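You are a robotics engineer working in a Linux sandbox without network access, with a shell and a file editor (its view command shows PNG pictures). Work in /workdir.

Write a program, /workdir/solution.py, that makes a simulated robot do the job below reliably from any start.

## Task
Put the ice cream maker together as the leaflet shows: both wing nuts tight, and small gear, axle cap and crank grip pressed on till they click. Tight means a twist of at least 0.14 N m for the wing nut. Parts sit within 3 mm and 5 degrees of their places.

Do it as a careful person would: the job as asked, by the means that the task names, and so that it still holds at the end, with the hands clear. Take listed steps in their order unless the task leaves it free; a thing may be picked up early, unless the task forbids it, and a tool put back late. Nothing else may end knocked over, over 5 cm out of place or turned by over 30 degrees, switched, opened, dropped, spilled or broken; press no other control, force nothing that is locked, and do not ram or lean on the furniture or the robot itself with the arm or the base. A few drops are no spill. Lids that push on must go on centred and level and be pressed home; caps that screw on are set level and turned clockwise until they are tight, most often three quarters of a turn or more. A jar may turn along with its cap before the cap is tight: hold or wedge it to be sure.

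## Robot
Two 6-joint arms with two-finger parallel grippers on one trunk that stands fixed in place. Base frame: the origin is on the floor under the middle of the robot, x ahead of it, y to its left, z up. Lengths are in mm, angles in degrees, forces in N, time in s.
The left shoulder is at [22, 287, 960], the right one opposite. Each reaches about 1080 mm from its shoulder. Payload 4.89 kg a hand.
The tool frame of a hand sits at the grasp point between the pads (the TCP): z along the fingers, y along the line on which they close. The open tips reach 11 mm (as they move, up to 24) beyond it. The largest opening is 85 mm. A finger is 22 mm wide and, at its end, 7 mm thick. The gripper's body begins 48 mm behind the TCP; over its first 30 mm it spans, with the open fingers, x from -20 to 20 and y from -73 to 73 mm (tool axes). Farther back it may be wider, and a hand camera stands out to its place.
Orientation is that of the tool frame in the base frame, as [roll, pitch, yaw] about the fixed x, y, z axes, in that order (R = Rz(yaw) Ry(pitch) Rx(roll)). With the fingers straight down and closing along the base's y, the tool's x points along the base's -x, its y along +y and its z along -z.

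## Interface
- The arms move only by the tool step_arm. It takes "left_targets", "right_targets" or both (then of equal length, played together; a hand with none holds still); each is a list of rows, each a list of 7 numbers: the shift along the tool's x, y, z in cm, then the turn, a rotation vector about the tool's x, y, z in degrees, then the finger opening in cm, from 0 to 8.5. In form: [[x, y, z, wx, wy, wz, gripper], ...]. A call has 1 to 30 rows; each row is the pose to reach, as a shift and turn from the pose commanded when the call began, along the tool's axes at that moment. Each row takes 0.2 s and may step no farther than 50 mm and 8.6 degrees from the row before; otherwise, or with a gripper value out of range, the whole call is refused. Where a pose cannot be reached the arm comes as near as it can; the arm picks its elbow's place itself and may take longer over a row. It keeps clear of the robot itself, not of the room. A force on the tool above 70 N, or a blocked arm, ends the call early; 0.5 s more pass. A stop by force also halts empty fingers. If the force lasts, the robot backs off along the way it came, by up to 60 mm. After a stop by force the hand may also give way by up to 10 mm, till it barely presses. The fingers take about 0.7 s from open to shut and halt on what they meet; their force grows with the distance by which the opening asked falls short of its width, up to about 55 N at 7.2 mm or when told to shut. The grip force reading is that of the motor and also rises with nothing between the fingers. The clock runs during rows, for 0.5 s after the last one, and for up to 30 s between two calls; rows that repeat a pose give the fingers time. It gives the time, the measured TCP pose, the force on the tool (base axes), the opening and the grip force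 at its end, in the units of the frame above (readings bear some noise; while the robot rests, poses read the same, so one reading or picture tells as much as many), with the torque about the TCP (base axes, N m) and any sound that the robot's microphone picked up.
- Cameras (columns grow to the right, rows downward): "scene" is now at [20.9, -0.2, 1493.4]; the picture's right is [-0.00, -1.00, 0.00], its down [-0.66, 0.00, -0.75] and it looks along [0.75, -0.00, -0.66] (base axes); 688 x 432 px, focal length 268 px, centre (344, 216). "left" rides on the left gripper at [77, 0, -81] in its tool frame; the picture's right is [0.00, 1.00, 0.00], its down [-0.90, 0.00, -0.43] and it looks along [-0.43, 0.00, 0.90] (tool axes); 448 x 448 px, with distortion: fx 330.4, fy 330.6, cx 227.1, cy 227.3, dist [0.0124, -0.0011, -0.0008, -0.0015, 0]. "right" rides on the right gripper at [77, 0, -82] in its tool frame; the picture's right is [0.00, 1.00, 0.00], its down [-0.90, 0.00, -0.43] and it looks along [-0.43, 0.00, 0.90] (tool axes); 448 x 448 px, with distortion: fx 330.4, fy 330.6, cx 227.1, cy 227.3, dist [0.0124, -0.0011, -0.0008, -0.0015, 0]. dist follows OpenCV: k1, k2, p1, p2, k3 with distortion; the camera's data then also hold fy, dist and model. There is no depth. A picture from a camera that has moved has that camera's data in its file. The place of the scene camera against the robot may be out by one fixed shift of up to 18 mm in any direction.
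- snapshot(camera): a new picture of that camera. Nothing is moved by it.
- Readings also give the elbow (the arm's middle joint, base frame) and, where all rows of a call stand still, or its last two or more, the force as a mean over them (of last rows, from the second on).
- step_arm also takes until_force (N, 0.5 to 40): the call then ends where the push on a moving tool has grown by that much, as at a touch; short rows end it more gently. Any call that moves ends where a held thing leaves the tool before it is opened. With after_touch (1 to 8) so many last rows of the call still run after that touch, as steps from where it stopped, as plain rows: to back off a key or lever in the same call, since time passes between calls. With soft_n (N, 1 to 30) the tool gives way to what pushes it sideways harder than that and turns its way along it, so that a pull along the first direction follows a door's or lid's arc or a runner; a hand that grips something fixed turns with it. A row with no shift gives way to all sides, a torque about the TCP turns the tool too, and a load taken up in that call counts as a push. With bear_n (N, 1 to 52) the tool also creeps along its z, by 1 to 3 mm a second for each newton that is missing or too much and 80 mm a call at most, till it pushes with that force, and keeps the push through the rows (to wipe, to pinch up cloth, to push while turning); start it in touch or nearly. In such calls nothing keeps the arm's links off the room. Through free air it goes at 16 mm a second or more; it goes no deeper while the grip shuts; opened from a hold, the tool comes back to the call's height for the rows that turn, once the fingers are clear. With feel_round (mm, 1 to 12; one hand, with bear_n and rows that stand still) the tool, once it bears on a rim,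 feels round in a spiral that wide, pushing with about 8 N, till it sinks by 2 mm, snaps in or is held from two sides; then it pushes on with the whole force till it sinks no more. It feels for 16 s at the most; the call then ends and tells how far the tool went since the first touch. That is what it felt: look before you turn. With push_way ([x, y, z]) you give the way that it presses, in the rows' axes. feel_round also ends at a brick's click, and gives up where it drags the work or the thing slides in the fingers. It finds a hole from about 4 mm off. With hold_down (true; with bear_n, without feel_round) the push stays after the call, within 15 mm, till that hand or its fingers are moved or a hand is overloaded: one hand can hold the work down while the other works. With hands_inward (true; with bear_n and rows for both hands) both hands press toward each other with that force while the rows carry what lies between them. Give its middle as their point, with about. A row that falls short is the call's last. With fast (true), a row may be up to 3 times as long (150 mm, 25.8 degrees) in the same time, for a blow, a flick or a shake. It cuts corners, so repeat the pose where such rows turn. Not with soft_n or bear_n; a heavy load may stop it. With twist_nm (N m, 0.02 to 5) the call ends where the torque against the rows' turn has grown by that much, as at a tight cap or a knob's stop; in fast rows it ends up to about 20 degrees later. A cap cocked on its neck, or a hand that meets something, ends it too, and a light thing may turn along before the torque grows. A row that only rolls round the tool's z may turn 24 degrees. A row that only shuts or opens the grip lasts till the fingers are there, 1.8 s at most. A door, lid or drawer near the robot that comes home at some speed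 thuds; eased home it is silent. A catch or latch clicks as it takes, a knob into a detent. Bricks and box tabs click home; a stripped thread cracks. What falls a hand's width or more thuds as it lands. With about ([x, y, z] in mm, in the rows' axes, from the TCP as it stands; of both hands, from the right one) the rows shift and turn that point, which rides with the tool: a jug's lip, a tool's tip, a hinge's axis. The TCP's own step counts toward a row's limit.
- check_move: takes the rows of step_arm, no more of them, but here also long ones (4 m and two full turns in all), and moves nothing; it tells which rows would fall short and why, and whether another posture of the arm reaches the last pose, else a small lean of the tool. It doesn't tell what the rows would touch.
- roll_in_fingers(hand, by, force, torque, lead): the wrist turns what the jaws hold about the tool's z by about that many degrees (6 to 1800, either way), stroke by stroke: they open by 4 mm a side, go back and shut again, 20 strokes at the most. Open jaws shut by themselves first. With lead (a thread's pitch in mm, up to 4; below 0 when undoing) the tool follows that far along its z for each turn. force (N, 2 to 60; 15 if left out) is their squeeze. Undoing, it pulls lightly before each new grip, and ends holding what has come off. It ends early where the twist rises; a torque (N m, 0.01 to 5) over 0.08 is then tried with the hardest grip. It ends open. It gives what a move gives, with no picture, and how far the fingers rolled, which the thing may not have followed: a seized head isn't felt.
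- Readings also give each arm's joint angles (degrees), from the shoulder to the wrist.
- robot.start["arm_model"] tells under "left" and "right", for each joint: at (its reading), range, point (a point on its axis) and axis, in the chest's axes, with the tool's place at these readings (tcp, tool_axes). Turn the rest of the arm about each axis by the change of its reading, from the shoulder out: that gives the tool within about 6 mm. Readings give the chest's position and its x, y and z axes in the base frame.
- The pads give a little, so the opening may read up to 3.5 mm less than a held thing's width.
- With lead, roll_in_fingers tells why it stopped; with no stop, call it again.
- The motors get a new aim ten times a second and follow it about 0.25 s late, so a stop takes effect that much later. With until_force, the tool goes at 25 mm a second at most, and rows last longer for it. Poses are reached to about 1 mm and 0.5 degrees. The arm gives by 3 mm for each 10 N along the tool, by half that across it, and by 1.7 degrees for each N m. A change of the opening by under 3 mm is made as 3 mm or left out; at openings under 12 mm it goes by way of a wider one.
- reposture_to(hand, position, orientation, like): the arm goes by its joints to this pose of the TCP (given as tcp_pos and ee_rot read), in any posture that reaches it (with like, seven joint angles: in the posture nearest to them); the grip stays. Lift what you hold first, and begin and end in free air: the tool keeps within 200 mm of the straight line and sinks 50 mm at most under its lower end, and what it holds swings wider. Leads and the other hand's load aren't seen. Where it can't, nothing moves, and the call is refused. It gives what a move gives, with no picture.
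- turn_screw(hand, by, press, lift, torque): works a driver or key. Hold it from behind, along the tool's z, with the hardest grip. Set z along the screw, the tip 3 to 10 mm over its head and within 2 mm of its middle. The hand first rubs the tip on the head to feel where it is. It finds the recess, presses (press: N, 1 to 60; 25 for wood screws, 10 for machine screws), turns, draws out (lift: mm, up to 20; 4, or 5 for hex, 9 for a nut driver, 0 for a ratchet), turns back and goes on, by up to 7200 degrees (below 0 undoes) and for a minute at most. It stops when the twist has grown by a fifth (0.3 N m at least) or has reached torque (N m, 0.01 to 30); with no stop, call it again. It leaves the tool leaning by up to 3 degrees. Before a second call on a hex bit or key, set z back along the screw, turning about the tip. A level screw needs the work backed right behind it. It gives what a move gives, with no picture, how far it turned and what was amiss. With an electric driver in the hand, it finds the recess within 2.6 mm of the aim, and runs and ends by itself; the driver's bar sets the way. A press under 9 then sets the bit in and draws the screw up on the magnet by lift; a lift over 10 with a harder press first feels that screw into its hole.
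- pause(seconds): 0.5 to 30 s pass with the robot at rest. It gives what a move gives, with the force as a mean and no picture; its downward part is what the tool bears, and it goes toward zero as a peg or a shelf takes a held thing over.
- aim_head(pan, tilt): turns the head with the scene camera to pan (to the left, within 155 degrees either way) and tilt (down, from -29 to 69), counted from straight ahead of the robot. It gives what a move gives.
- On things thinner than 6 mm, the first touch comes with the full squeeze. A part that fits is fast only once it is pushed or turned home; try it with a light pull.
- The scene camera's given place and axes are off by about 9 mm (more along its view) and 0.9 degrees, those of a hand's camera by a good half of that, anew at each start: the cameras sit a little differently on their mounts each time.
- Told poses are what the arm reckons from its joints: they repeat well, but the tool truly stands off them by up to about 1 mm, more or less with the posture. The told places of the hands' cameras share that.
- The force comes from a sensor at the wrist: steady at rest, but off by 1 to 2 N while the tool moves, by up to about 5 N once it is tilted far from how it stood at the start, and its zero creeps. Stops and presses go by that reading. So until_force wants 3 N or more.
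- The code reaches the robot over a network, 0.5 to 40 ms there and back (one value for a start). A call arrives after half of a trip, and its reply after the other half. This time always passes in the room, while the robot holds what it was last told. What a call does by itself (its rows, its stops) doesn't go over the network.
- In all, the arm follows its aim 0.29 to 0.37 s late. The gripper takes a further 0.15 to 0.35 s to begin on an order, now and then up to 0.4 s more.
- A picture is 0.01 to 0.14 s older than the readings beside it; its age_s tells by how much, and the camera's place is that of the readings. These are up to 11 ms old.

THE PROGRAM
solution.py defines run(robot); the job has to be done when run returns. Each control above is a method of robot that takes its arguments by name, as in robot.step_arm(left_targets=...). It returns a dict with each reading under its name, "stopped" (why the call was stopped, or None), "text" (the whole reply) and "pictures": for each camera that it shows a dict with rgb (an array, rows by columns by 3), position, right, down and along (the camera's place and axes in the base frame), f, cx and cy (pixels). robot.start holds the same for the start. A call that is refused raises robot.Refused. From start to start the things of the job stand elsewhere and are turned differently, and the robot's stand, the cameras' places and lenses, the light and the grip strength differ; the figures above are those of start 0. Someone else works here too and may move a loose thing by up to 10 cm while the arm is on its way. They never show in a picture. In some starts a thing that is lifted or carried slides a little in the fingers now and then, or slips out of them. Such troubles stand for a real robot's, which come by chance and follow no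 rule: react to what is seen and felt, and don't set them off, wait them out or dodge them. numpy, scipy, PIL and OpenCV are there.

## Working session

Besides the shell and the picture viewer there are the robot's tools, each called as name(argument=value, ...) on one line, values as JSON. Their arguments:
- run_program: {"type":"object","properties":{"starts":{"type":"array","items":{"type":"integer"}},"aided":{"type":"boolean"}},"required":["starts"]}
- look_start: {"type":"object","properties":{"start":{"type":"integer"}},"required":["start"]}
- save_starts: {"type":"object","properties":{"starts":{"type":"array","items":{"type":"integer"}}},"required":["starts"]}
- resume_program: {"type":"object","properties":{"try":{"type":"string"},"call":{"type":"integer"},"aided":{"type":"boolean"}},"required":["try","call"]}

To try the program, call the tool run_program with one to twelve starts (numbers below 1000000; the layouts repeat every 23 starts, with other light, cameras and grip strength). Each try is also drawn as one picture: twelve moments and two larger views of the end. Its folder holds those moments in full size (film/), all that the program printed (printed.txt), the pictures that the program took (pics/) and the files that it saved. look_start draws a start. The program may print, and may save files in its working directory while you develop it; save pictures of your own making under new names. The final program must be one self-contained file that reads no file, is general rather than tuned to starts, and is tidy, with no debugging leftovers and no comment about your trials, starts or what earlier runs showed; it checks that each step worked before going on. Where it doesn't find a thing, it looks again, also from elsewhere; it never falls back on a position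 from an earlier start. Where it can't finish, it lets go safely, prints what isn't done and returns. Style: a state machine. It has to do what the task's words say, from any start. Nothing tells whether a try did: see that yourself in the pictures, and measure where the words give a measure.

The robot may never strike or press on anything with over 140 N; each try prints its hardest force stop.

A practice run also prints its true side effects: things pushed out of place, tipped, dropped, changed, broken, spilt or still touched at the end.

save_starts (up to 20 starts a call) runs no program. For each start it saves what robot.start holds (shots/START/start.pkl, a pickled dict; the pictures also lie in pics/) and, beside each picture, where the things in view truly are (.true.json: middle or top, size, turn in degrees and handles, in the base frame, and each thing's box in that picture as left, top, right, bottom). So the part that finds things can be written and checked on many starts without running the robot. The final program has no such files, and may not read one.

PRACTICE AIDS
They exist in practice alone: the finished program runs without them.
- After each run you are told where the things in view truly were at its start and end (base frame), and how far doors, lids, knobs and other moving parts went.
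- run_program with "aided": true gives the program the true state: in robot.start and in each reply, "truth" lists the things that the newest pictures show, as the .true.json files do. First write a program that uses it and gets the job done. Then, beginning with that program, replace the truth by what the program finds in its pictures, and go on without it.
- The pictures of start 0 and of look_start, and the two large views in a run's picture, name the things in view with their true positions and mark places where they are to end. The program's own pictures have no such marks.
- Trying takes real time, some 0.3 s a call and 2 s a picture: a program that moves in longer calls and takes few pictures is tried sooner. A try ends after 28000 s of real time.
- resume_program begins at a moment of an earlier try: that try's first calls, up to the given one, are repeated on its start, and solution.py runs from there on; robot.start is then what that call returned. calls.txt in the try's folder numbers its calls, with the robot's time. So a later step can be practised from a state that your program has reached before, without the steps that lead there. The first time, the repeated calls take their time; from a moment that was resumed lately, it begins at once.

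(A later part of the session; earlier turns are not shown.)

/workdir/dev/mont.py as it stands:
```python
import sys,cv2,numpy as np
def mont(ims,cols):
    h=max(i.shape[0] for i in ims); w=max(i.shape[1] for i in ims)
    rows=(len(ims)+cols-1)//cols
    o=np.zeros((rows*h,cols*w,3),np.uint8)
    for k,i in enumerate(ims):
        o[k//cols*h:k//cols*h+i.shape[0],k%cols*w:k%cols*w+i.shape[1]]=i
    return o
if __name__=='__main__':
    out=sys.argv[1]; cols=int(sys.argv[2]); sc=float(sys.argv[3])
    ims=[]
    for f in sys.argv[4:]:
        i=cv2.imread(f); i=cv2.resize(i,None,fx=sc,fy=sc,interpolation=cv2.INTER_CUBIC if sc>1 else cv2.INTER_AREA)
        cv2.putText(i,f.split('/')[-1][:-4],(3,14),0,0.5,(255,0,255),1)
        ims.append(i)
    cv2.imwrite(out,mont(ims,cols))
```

View /workdir/dev/m.png

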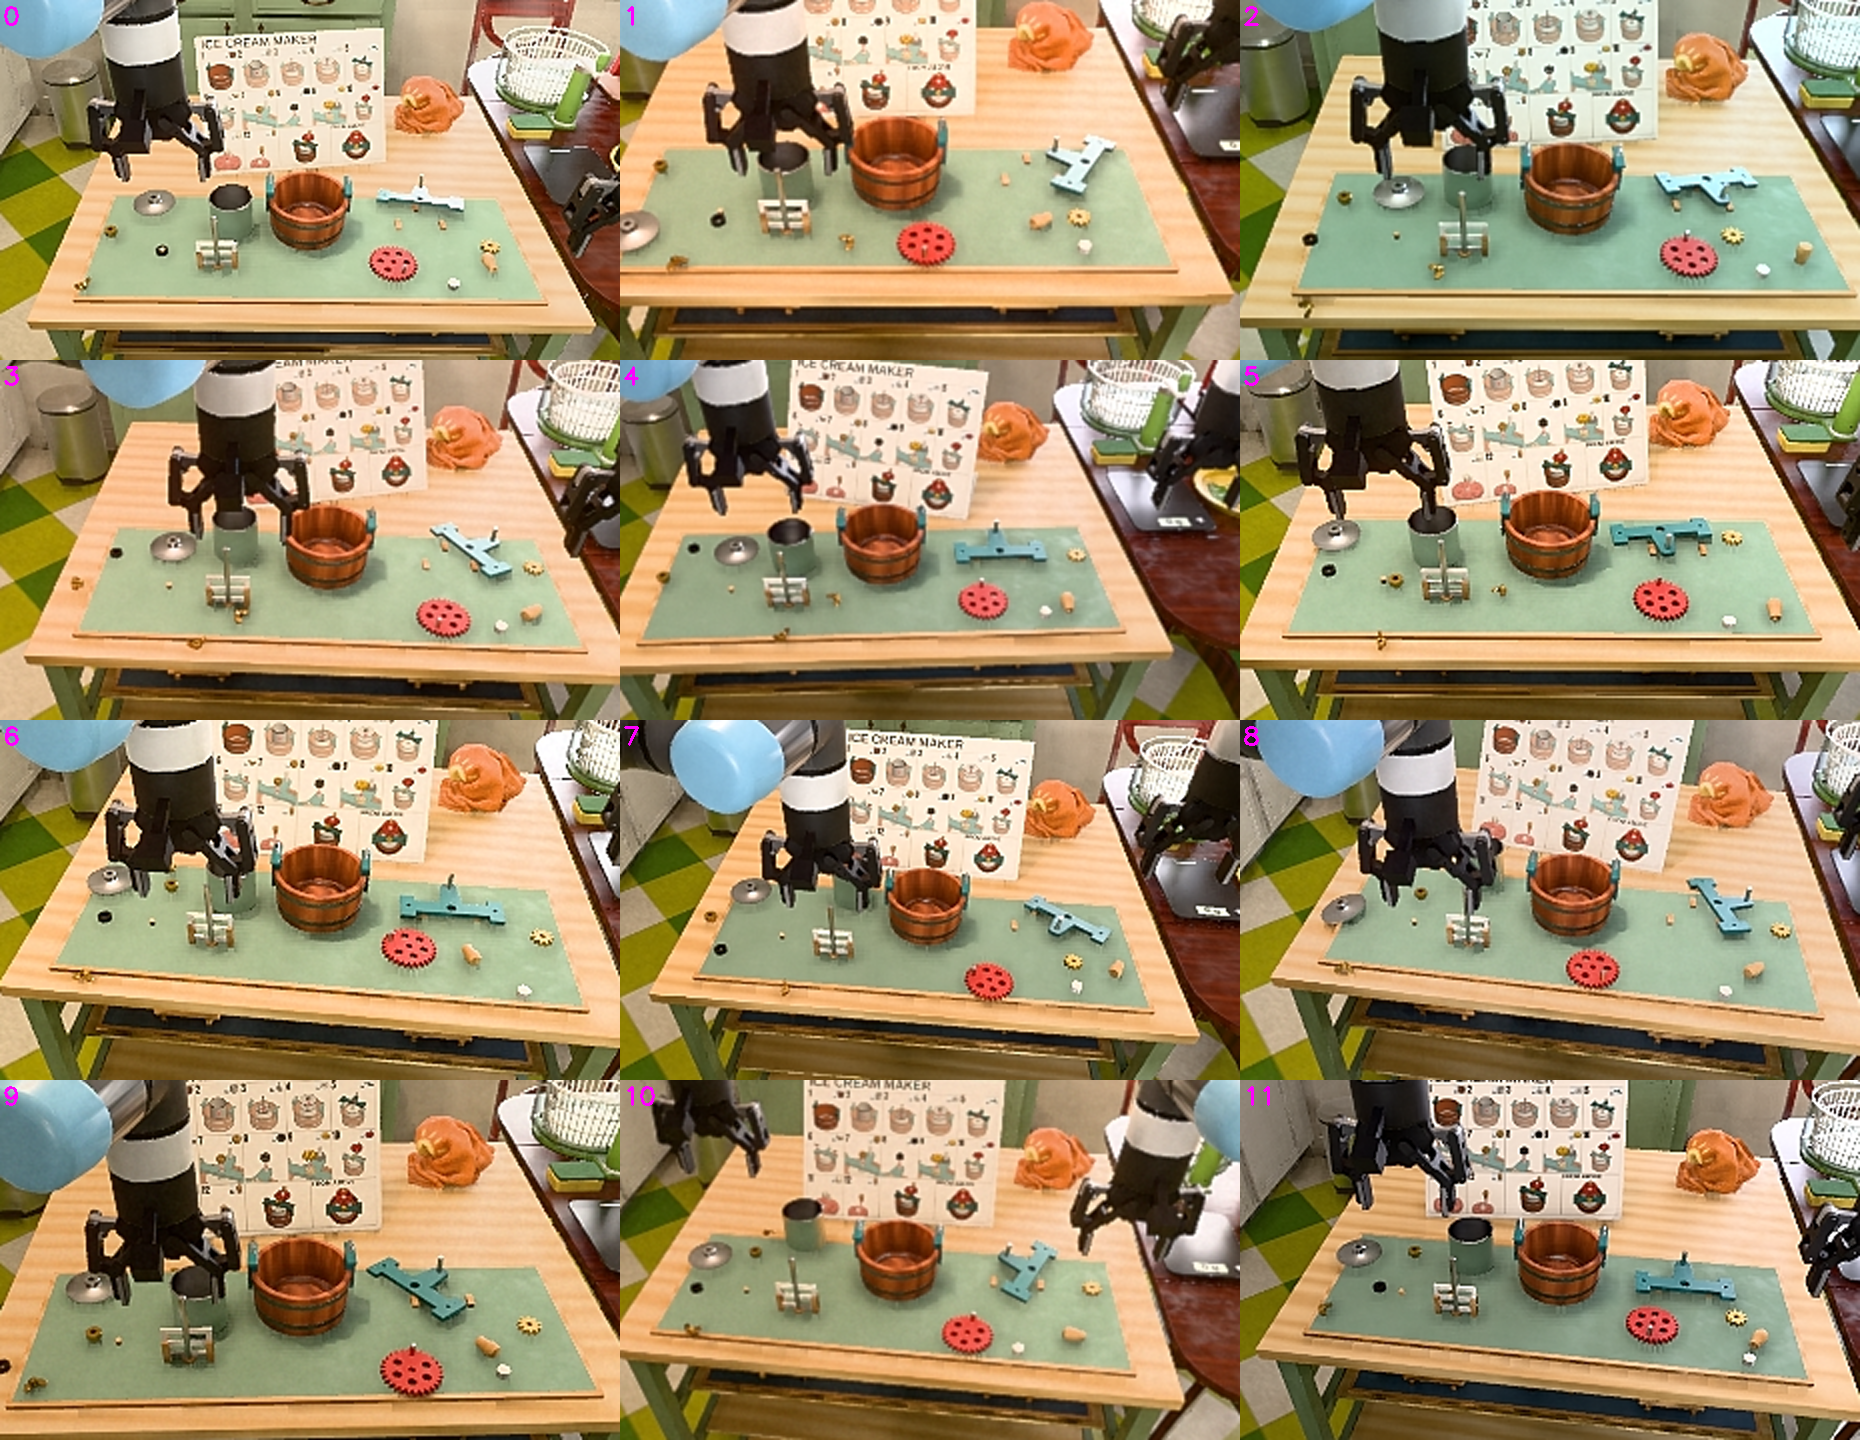

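save_starts(starts=[20,21,22,23,24,25,26,27,28,29,30,31,32,33,34,35,36,37,38,39])

```text
shots/20: start.pkl, pics/000_scene.true.json, pics/000_right.true.json, pics/000_left.true.json
shots/21: start.pkl, pics/000_scene.true.json, pics/000_right.true.json, pics/000_left.true.json
shots/22: start.pkl, pics/000_scene.true.json, pics/000_right.true.json, pics/000_left.true.json
shots/23: start.pkl, pics/000_scene.true.json, pics/000_right.true.json, pics/000_left.true.json
shots/24: start.pkl, pics/000_scene.true.json, pics/000_right.true.json, pics/000_left.true.json
shots/25: start.pkl, pics/000_scene.true.json, pics/000_right.true.json, pics/000_left.true.json
shots/26: start.pkl, pics/000_scene.true.json, pics/000_right.true.json, pics/000_left.true.json
shots/27: start.pkl, pics/000_scene.true.json, pics/000_right.true.json, pics/000_left.true.json
shots/28: start.pkl, pics/000_scene.true.json, pics/000_right.true.json, pics/000_left.true.json
shots/29: start.pkl, pics/000_scene.true.json, pics/000_right.true.json, pics/000_left.true.json
shots/30: start.pkl, pics/000_scene.true.json, pics/000_right.true.json, pics/000_left.true.json
shots/31: start.pkl, pics/000_scene.true.json, pics/000_right.true.json, pics/000_left.true.json
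shots/32: start.pkl, pics/000_scene.true.json, pics/000_right.true.json, pics/000_left.true.json
shots/33: start.pkl, pics/000_scene.true.json, pics/000_right.true.json, pics/000_left.true.json
shots/34: start.pkl, pics/000_scene.true.json, pics/000_right.true.json, pics/000_left.true.json
shots/35: start.pkl, pics/000_scene.true.json, pics/000_right.true.json, pics/000_left.true.json
shots/36: start.pkl, pics/000_scene.true.json, pics/000_right.true.json, pics/000_left.true.json
shots/37: start.pkl, pics/000_scene.true.json, pics/000_right.true.json, pics/000_left.true.json
shots/38: start.pkl, pics/000_scene.true.json, pics/000_right.true.json, pics/000_left.true.json
shots/39: start.pkl, pics/000_scene.true.json, pics/000_right.true.json, pics/000_left.true.json
```

```bash
cd /workdir; cat > dev/base0.py <<'E'
import numpy as np, cv2, pickle, time
from scipy.spatial.transform import Rotation as Rot
def rpy(r): return Rot.from_euler('xyz',r,degrees=True).as_matrix()
def Rz(a): return Rot.from_euler('z',a,degrees=True).as_matrix()
def Ry(a): return Rot.from_euler('y',a,degrees=True).as_matrix()
def Rx(a): return Rot.from_euler('x',a,degrees=True).as_matrix()
DOWN=np.diag([-1.,1,-1])
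class B:
    def __init__(s,robot):
        s.r=robot; s.last=robot.start; s.g={'left':8.5,'right':8.5}; s.n=0
    def pose(s,h): return np.array(s.last[h+'_tcp_pos'],float),rpy(s.last[h+'_ee_rot'])
    def move(s,h,p,R=None,g=None,step=45,**kw):
        p=np.array(p,float)
        if g is not None: s.g[h]=g/10
        for it in range(4):
            p0,R0=s.pose(h)
            if R is None: R=R0
            d=R0.T@(p-p0); w=Rot.from_matrix(R0.T@R).as_rotvec(degrees=True)
            n=max(1,int(np.ceil(max(np.linalg.norm(d)/step,np.linalg.norm(w)/8))))
            rows=[[*(d*k/n/10),*(w*k/n),s.g[h]] for k in range(1,min(n,30)+1)]
            s.last=s.r.step_arm(**{h+'_targets':[[float(x) for x in r] for r in rows]},**kw)
            if n<=30 or s.last['stopped']: break
        p1,R1=s.pose(h)
        print('move',h,p.round(1),'err',(p1-p).round(1),np.round(Rot.from_matrix(R1@R.T).as_rotvec(degrees=True),1),s.last['stopped'],s.last[h+'_joint angles'],'t',s.last['time'])
        return s.last
    def snap(s,c,name=None):
        r=s.r.snapshot(camera=c)
        return r
    def look(s,h,target,dist,yaw=0,pitch=0):
        R=Rz(yaw)@Ry(-pitch)@DOWN
        al=R@np.array([-0.43,0,0.903]); cam=np.array(target)-al*dist
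        p=cam-R@np.array([77,0,-81.])
        s.move(h,p,R); return s.snap(h)
E
cat dev/base0.py > solution.py; cat >> solution.py <<'E'
def run(robot):
    b=B(robot)
    r=b.move('left',[700,100,1050],DOWN)
    print({k:v for k,v in r.items() if k!='pictures'}, r['pictures'].keys())
    r=b.snap('left')
    print({k:v for k,v in r.items() if k!='pictures'}, r['pictures'].keys())
    b.look('left',[1050,-50,870],330,0,35)
    b.look('left',[1050,20,900],220,0,35)
    b.look('left',[1050,-110,900],220,0,35)
    b.look('left',[840,-50,850],260,0,0)
    b.look('left',[840,-50,850],260,0,-25)
    b.move('left',[600,300,1100],DOWN)
    b.look('right',[934,-296,780],220,0,0)
    b.look('right',[750,-390,770],170,0,0)
    b.look('right',[730,-208,770],190,0,0)
    b.look('right',[676,-308,770],170,0,0)
    b.move('right',[600,-300,1100],DOWN)
    b.look('left',[725,120,830],260,0,0)
    b.look('left',[835,101,800],260,0,0)
    b.look('left',[903,271,770],190,0,0)
    b.look('left',[790,300,770],190,0,0)
    b.look('left',[671,358,770],170,0,0)
E
```

```text
(no output)
```

run_program(starts=[0], aided=true)

```text
start 0: the program ran to its end; ended at 33 s after 32 calls; force stops 0; side effects: none; picture: runs/003_start0/film.png
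truly, at the start (base frame, mm): cream can middle [835.0, 101.0, 798.0], turned 164.0 degrees; dasher middle [725.0, 120.0, 820.0], turned -90.0 degrees; can cover middle [903.0, 271.0, 770.0], turned 144.0 degrees; gear bridge middle [934.0, -296.0, 781.0], turned -104.0 degrees; flanged bush middle [807.0, 339.0, 767.0], turned -130.0 degrees; wheel spacer middle [760.0, 231.0, 763.0], turned -124.0 degrees; crank wheel middle [730.0, -208.0, 774.0], turned 116.0 degrees; wing nut middle [963.0, 86.0, 757.0], turned -134.0 degrees; wing nut middle [671.0, 358.0, 766.0], turned 107.0 degrees; small gear middle [776.0, -403.0, 764.0], turned -1.0 degrees; axle cap middle [676.0, -308.0, 767.0], turned -26.0 degrees; crank grip middle [729.0, -388.0, 770.0], turned -91.0 degrees
truly, at the end (base frame, mm): cream can middle [835.0, 101.0, 798.0], turned 164.0 degrees; dasher middle [725.0, 120.0, 820.0], turned -90.0 degrees; can cover middle [903.0, 271.0, 770.0], turned 144.0 degrees; gear bridge middle [934.0, -296.0, 781.0], turned -104.0 degrees; flanged bush middle [807.0, 339.0, 767.0], turned -130.0 degrees; wheel spacer middle [760.0, 231.0, 763.0], turned -124.0 degrees; crank wheel middle [730.0, -208.0, 774.0], turned 116.0 degrees; wing nut middle [963.0, 86.0, 757.0], turned -134.0 degrees; wing nut middle [671.0, 358.0, 766.0], turned 107.0 degrees; small gear middle [776.0, -403.0, 764.0], turned -1.0 degrees; axle cap middle [676.0, -308.0, 767.0], turned -26.0 degrees; crank grip middle [729.0, -388.0, 770.0], turned -91.0 degrees; ice cream maker work board middle [790.0, -50.0, 774.0], turned -90.0 degrees; ice cream maker tub middle [840.0, -50.0, 824.0], turned -90.0 degrees
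0, 'tilt': 0, 'foot_top_z': [759.0, 775.0]}, {'name': 'crank grip', 'centre': [729.0, -388.0, 770.0], 'size': [23.0, 23.0, 36.0], 'yaw': -91.0, 'tilt': 85, 'foot_top_z': [753.0, 787.0]}, {'name': 'ice cream maker tub', 'centre': [840.0, -50.0, 824.0], 'size': [165.0, 156.0, 130.0], 'yaw': -90.0, 'tilt': 0, 'foot_top_z': [759.0, 889.0]}, {'name': 'ice cream maker work board', 'centre': [790.0, -50.0, 774.0], 'size': [840.0, 300.0, 49.0], 'yaw': -90.0, 'tilt': 0, 'foot_top_z': [750.0, 799.0]}]} dict_keys(['left'])
move left [ 872.4  -50.  1010.5] err [-0.3  0.2  1.2] [ 0.  -0.   0.1] None [25.5, 52.8, 0.0, 46.2, 131.2, 104.4, 21.5] t 4.2
move left [968.1  20.  986.3] err [ 0.8 -0.4  0.4] [ 0.  -0.   0.1] None [18.6, 64.2, 0.0, 28.0, 125.8, 100.6, 15.5] t 6.3
move left [ 968.1 -110.   986.3] err [-1.3 71.8 -0.5] [-0.1 -0.3 -0.2] None [22.2, 76.9, 0.0, 2.6, 112.8, 102.5, 18.3] t 7.6
move left [ 805.2  -50.  1003.8] err [ 9.4  1.2 -1.6] [-0.2 -2.9 -0.2] None [23.4, 68.2, 0.0, 3.8, 74.7, 91.0, 23.2] t 9.2
move left [ 873.5  -50.  1004.1] err [-59.3   2.9  -2.9] [ -0.2 -27.6  -0.1] None [23.3, 67.8, 0.0, 4.8, 75.0, 90.9, 23.2] t 10.1
move left [ 600.  300. 1100.] err [ 0.6 -0.3  0.2] [ 0.1 -0.  -0.2] None [-1.4, 6.4, 0.0, 89.5, 95.9, 90.1, -1.6] t 13.8
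move right [ 916.4 -296.   897.7] err [-0.3  1.8  0.2] [-0.2  0.1  0. ] None [-0.5, 59.2, 0.0, 36.3, 95.4, 90.2, -0.5] t 16.6
move right [ 753.9 -390.   842.5] err [-0.1 -1.1 -1. ] [-0.2 -0.2 -0.1] None [-8.7, 36.8, 0.0, 86.9, 123.8, 90.1, -8.6] t 18.4
move right [ 725.3 -208.   860.6] err [ 0.  -0.1  1.1] [ 0.2 -0.3 -0.1] None [6.5, 35.7, 0.0, 85.3, 121.3, 89.8, 6.6] t 20.0
move right [ 679.9 -308.   842.5] err [ 0.  -0.3  0.2] [0.4 0.1 0.4] None [-2.2, 29.5, 0.0, 99.1, 128.5, 89.6, -2.7] t 21.3
move right [ 600. -300. 1100.] err [1.8 1.1 0.2] [-0.3  0.3  0. ] None [-1.3, 6.7, 0.0, 89.0, 95.5, 90.3, -1.2] t 23.1
move left [690.2 120.  983.8] err [-0.4  1.6  0.7] [-0.3  0.2  0.3] None [14.2, 29.1, 0.0, 76.5, 105.4, 89.6, 14.5] t 25.8
move left [800.2 101.  953.8] err [-0.3 -0.2  0.2] [-0.2  0.  -0.2] None [13.7, 46.2, 0.0, 52.3, 98.5, 89.8, 13.6] t 27.1
move left [898.3 271.  860.6] err [-0.4 -0.7  0.6] [ 0.4 -0.  -0.1] None [1.2, 57.5, 0.0, 45.1, 102.6, 90.4, 1.0] t 29.6
move left [785.3 300.  860.6] err [ 1.3 -0.3 -0.6] [-0.1  0.1  0.4] None [-1.1, 40.6, 0.0, 76.8, 117.3, 89.9, -0.7] t 31.7
move left [674.9 358.  842.5] err [-0.9  0.6 -0.1] [-0.2  0.  -0.1] None [-6.9, 28.1, 0.0, 101.6, 129.7, 89.8, -7.0] t 32.9
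```

```bash
cd /workdir; ls -R runs/003_start0 | head -80; head -c 3000 runs/003_start0/printed.txt; cat runs/003_start0/calls.txt | head
```

```text
runs/003_start0:
calls.txt
film
film.png
pics
printed.txt
solution.py

runs/003_start0/film:
00_0s.png
01_6s.png
02_6s.png
03_14s.png
04_14s.png
05_20s.png
06_20s.png
07_26s.png
08_26s.png
09_32s.png
10_32s.png
11_33s.png

runs/003_start0/pics:
000_left.json
000_left.png
000_right.json
000_right.png
000_scene.json
000_scene.png
002_left.json
002_left.png
004_left.json
004_left.png
007_left.json
007_left.png
009_left.json
009_left.png
011_left.json
011_left.png
013_left.json
013_left.png
017_right.json
017_right.png
019_right.json
019_right.png
022_right.json
022_right.png
024_right.json
024_right.png
028_left.json
028_left.png
030_left.json
030_left.png
032_left.json
032_left.png
035_left.json
035_left.png
037_left.json
037_left.png
move left [ 700.  100. 1050.] err [-0.1  0.3  0.3] [-0.   0.1  0. ] None [15.7, 30.0, 0.0, 65.2, 95.1, 90.0, 15.7] t 1.5
{'stopped': None, 'text': "time: 1.5\nleft_tcp_pos: [699.9, 100.3, 1050.3]\nleft_ee_rot: [-180.0, -0.1, -180.0]\nleft_wrist_force: [-0.3, 0.3, 0.4]\nleft_ft_torque: [-0.05, -0.06, 0.0]\nleft_width: 85.3\nleft_gripper_force: 0.1\nleft_joint angles: [15.7, 30.0, 0.0, 65.2, 95.1, 90.0, 15.7]\nleft_elbow: [263.0, 355.9, 1328.1]\nright_tcp_pos: [470.6, -382.1, 1064.2]\nright_ee_rot: [-179.8, 0.1, 179.9]\nright_wrist_force: [0.0, 0.1, 0.3]\nright_ft_torque: [-0.02, -0.01, 0.0]\nright_width: 85.3\nright_gripper_force: 0.1\nright_joint angles: [-13.6, -13.1, 0.0, 113.1, 100.2, 90.2, -13.5]\nright_elbow: [-32.0, -391.0, 1374.1]\nleft joints allow a turn about the tool's z of: [190.0, -160.0]\nchest position: [-0.2, -0.0, 960.0]\nchest axes: [[1.0, -0.0001, 0.0001], [0.0001, 1.0, 0.0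], [-0.0001, 0.0, 1.0]]\nhead pan, tilt: [-0.1, 41.6]", 'time': 1.5, 'left_tcp_pos': [699.9, 100.3, 1050.3], 'left_ee_rot': [-180.0, -0.1, -180.0], 'left_wrist_force': [-0.3, 0.3, 0.4], 'left_ft_torque': [-0.05, -0.06, 0.0], 'left_width': 85.3, 'left_gripper_force': 0.1, 'left_joint angles': [15.7, 30.0, 0.0, 65.2, 95.1, 90.0, 15.7], 'left_elbow': [263.0, 355.9, 1328.1], 'right_tcp_pos': [470.6, -382.1, 1064.2], 'right_ee_rot': [-179.8, 0.1, 179.9], 'right_wrist_force': [0.0, 0.1, 0.3], 'right_ft_torque': [-0.02, -0.01, 0.0], 'right_width': 85.3, 'right_gripper_force': 0.1, 'right_joint angles': [-13.6, -13.1, 0.0, 113.1, 100.2, 90.2, -13.5], 'right_elbow': [-32.0, -391.0, 1374.1], "left joints allow a turn about the tool's z of": [190.0, -160.0], 'chest position': [-0.2, -0.0, 960.0], 'chest axes': [[1.0, -0.0001, 0.0001], [0.0001, 1.0, 0.0], [-0.0001, 0.0, 1.0]], 'head pan, tilt': [-0.1, 41.6], 'truth': [{'name': 'cream can', 'centre': [835.0, 101.0, 798.0], 'size': [85.0, 85.0, 78.0], 'yaw': 164.0, 'tilt': 0, 'foot_top_z': [759.0, 837.0]}, {'name': 'dasher', 'centre': [725.0, 120.0, 820.0], 'size': [73.0, 10.0, 121.0], 'yaw': -90.0, 'tilt': 0, 'foot_top_z': [759.0, 880.0]}, {'name': 'can cover', 'centre': [903.0, 271.0, 770.0], 'size': [88.0, 88.0, 22.0], 'yaw': 144.0, 'tilt': 0, 'foot_top_z': [759.0, 780.0]}, {'name': 'gear bridge', 'centre': [934.0, -296.0, 781.0], 'size': [176.0, 97.0, 39.0], 'yaw': -104.0, 'tilt': 14, 'foot_top_z': [746.0, 816.0]}, {'name': 'flanged bush', 'centre': [807.0, 339.0, 767.0], 'size': [24.0, 24.0, 17.0], 'yaw': -130.0, 'tilt': 0, 'foot_top_z': [759.0, 776.0]}, {'name': 'wheel spacer', 'centre': [760.0, 231.0, 763.0], 'size': [24.0, 24.0, 9.0], 'yaw': -124.0, 'tilt': 0, 'foot_top_z': [759.0, 768.0]}, {'name': 'crank wheel', 'centre': [730.0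, -208.0, 774.0], 'size': [89.0, 89.0, 30.0], 'yaw': 116.0, 'tilt': 0, 'foot_top_z': [759.0, 789.0]}, {'name': 'wing nut', 'centre': [963.0, 86.0, 757.0], 'size': [33.0, 14.0, 18.0], 'yaw': -134.0, 'tilt': 90, 'foot_top_z': [750.0, 764.0]}, {'name': 'wing nut', 'centre': [671.0, 358.0, 7661 1.5 s step_arm
2 1.5 s snapshot
3 4.2 s step_arm
4 4.2 s snapshot
5 6.3 s step_arm
6 6.3 s snapshot
7 7.6 s step_arm
8 7.6 s snapshot
9 9.2 s step_arm
10 9.2 s snapshot
```

View /workdir/runs/003_start0/film.png

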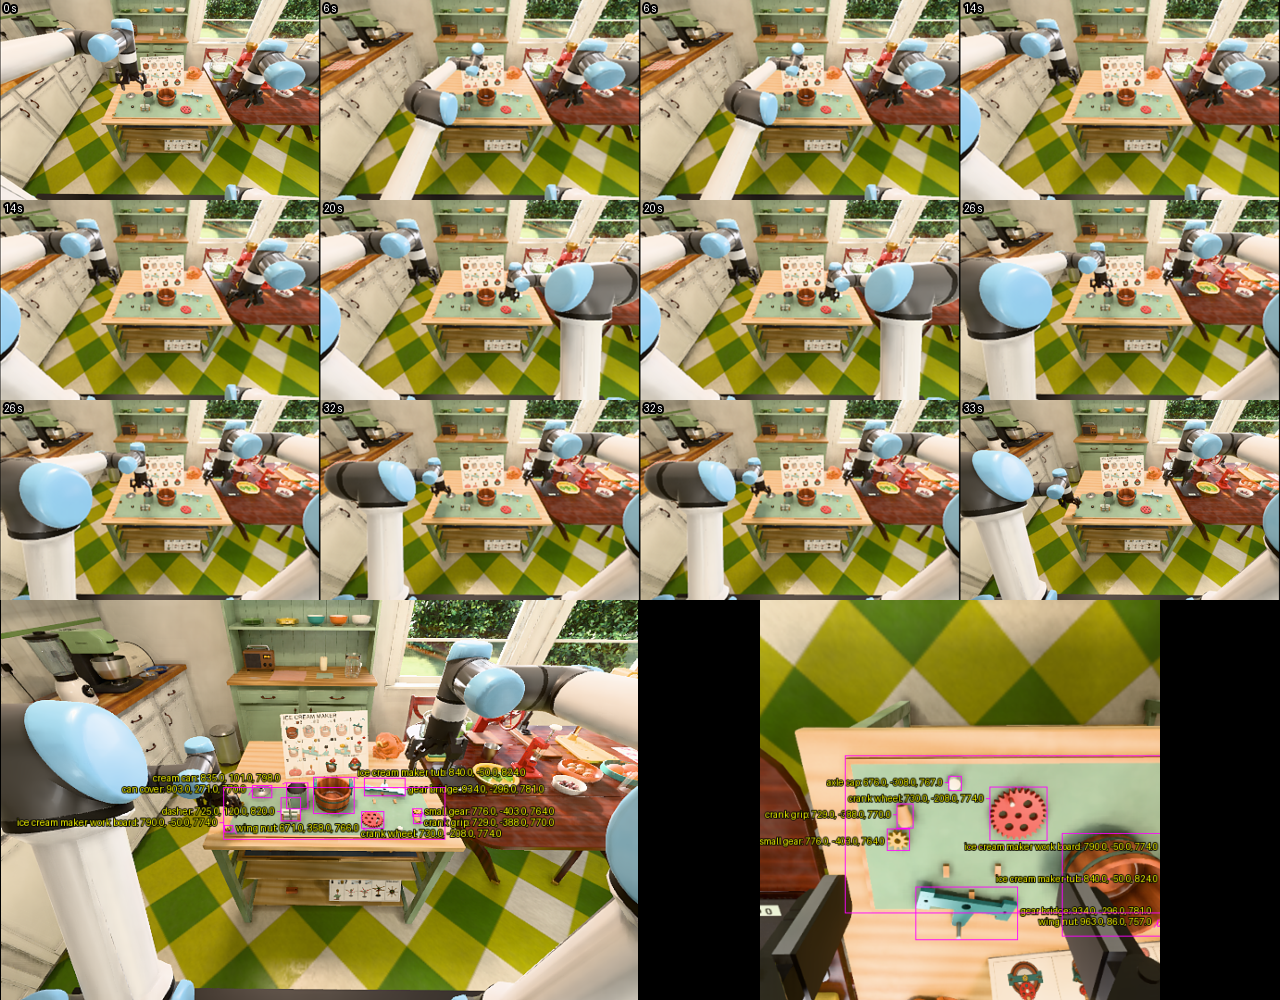

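```bash
cd /workdir; python3 - <<'E'
import cv2,sys
sys.path.insert(0,'dev')
from mont import mont
d='runs/003_start0/pics/'
ims=[cv2.resize(cv2.imread(d+f+'.png')[::-1,::-1],None,fx=2,fy=2,interpolation=cv2.INTER_CUBIC) for f in ['004_left','007_left','009_left','011_left']]
cv2.imwrite('dev/m.png',mont(ims,2))
ims=[cv2.resize(cv2.imread(d+f+'.png')[::-1,::-1],None,fx=1.4,fy=1.4,interpolation=cv2.INTER_CUBIC) for f in ['017_right','019_right','022_right','028_left','030_left','032_left','035_left','037_left','013_left']]
cv2.imwrite('dev/m2.png',mont(ims,3))
E
```

```text
(no output)
```

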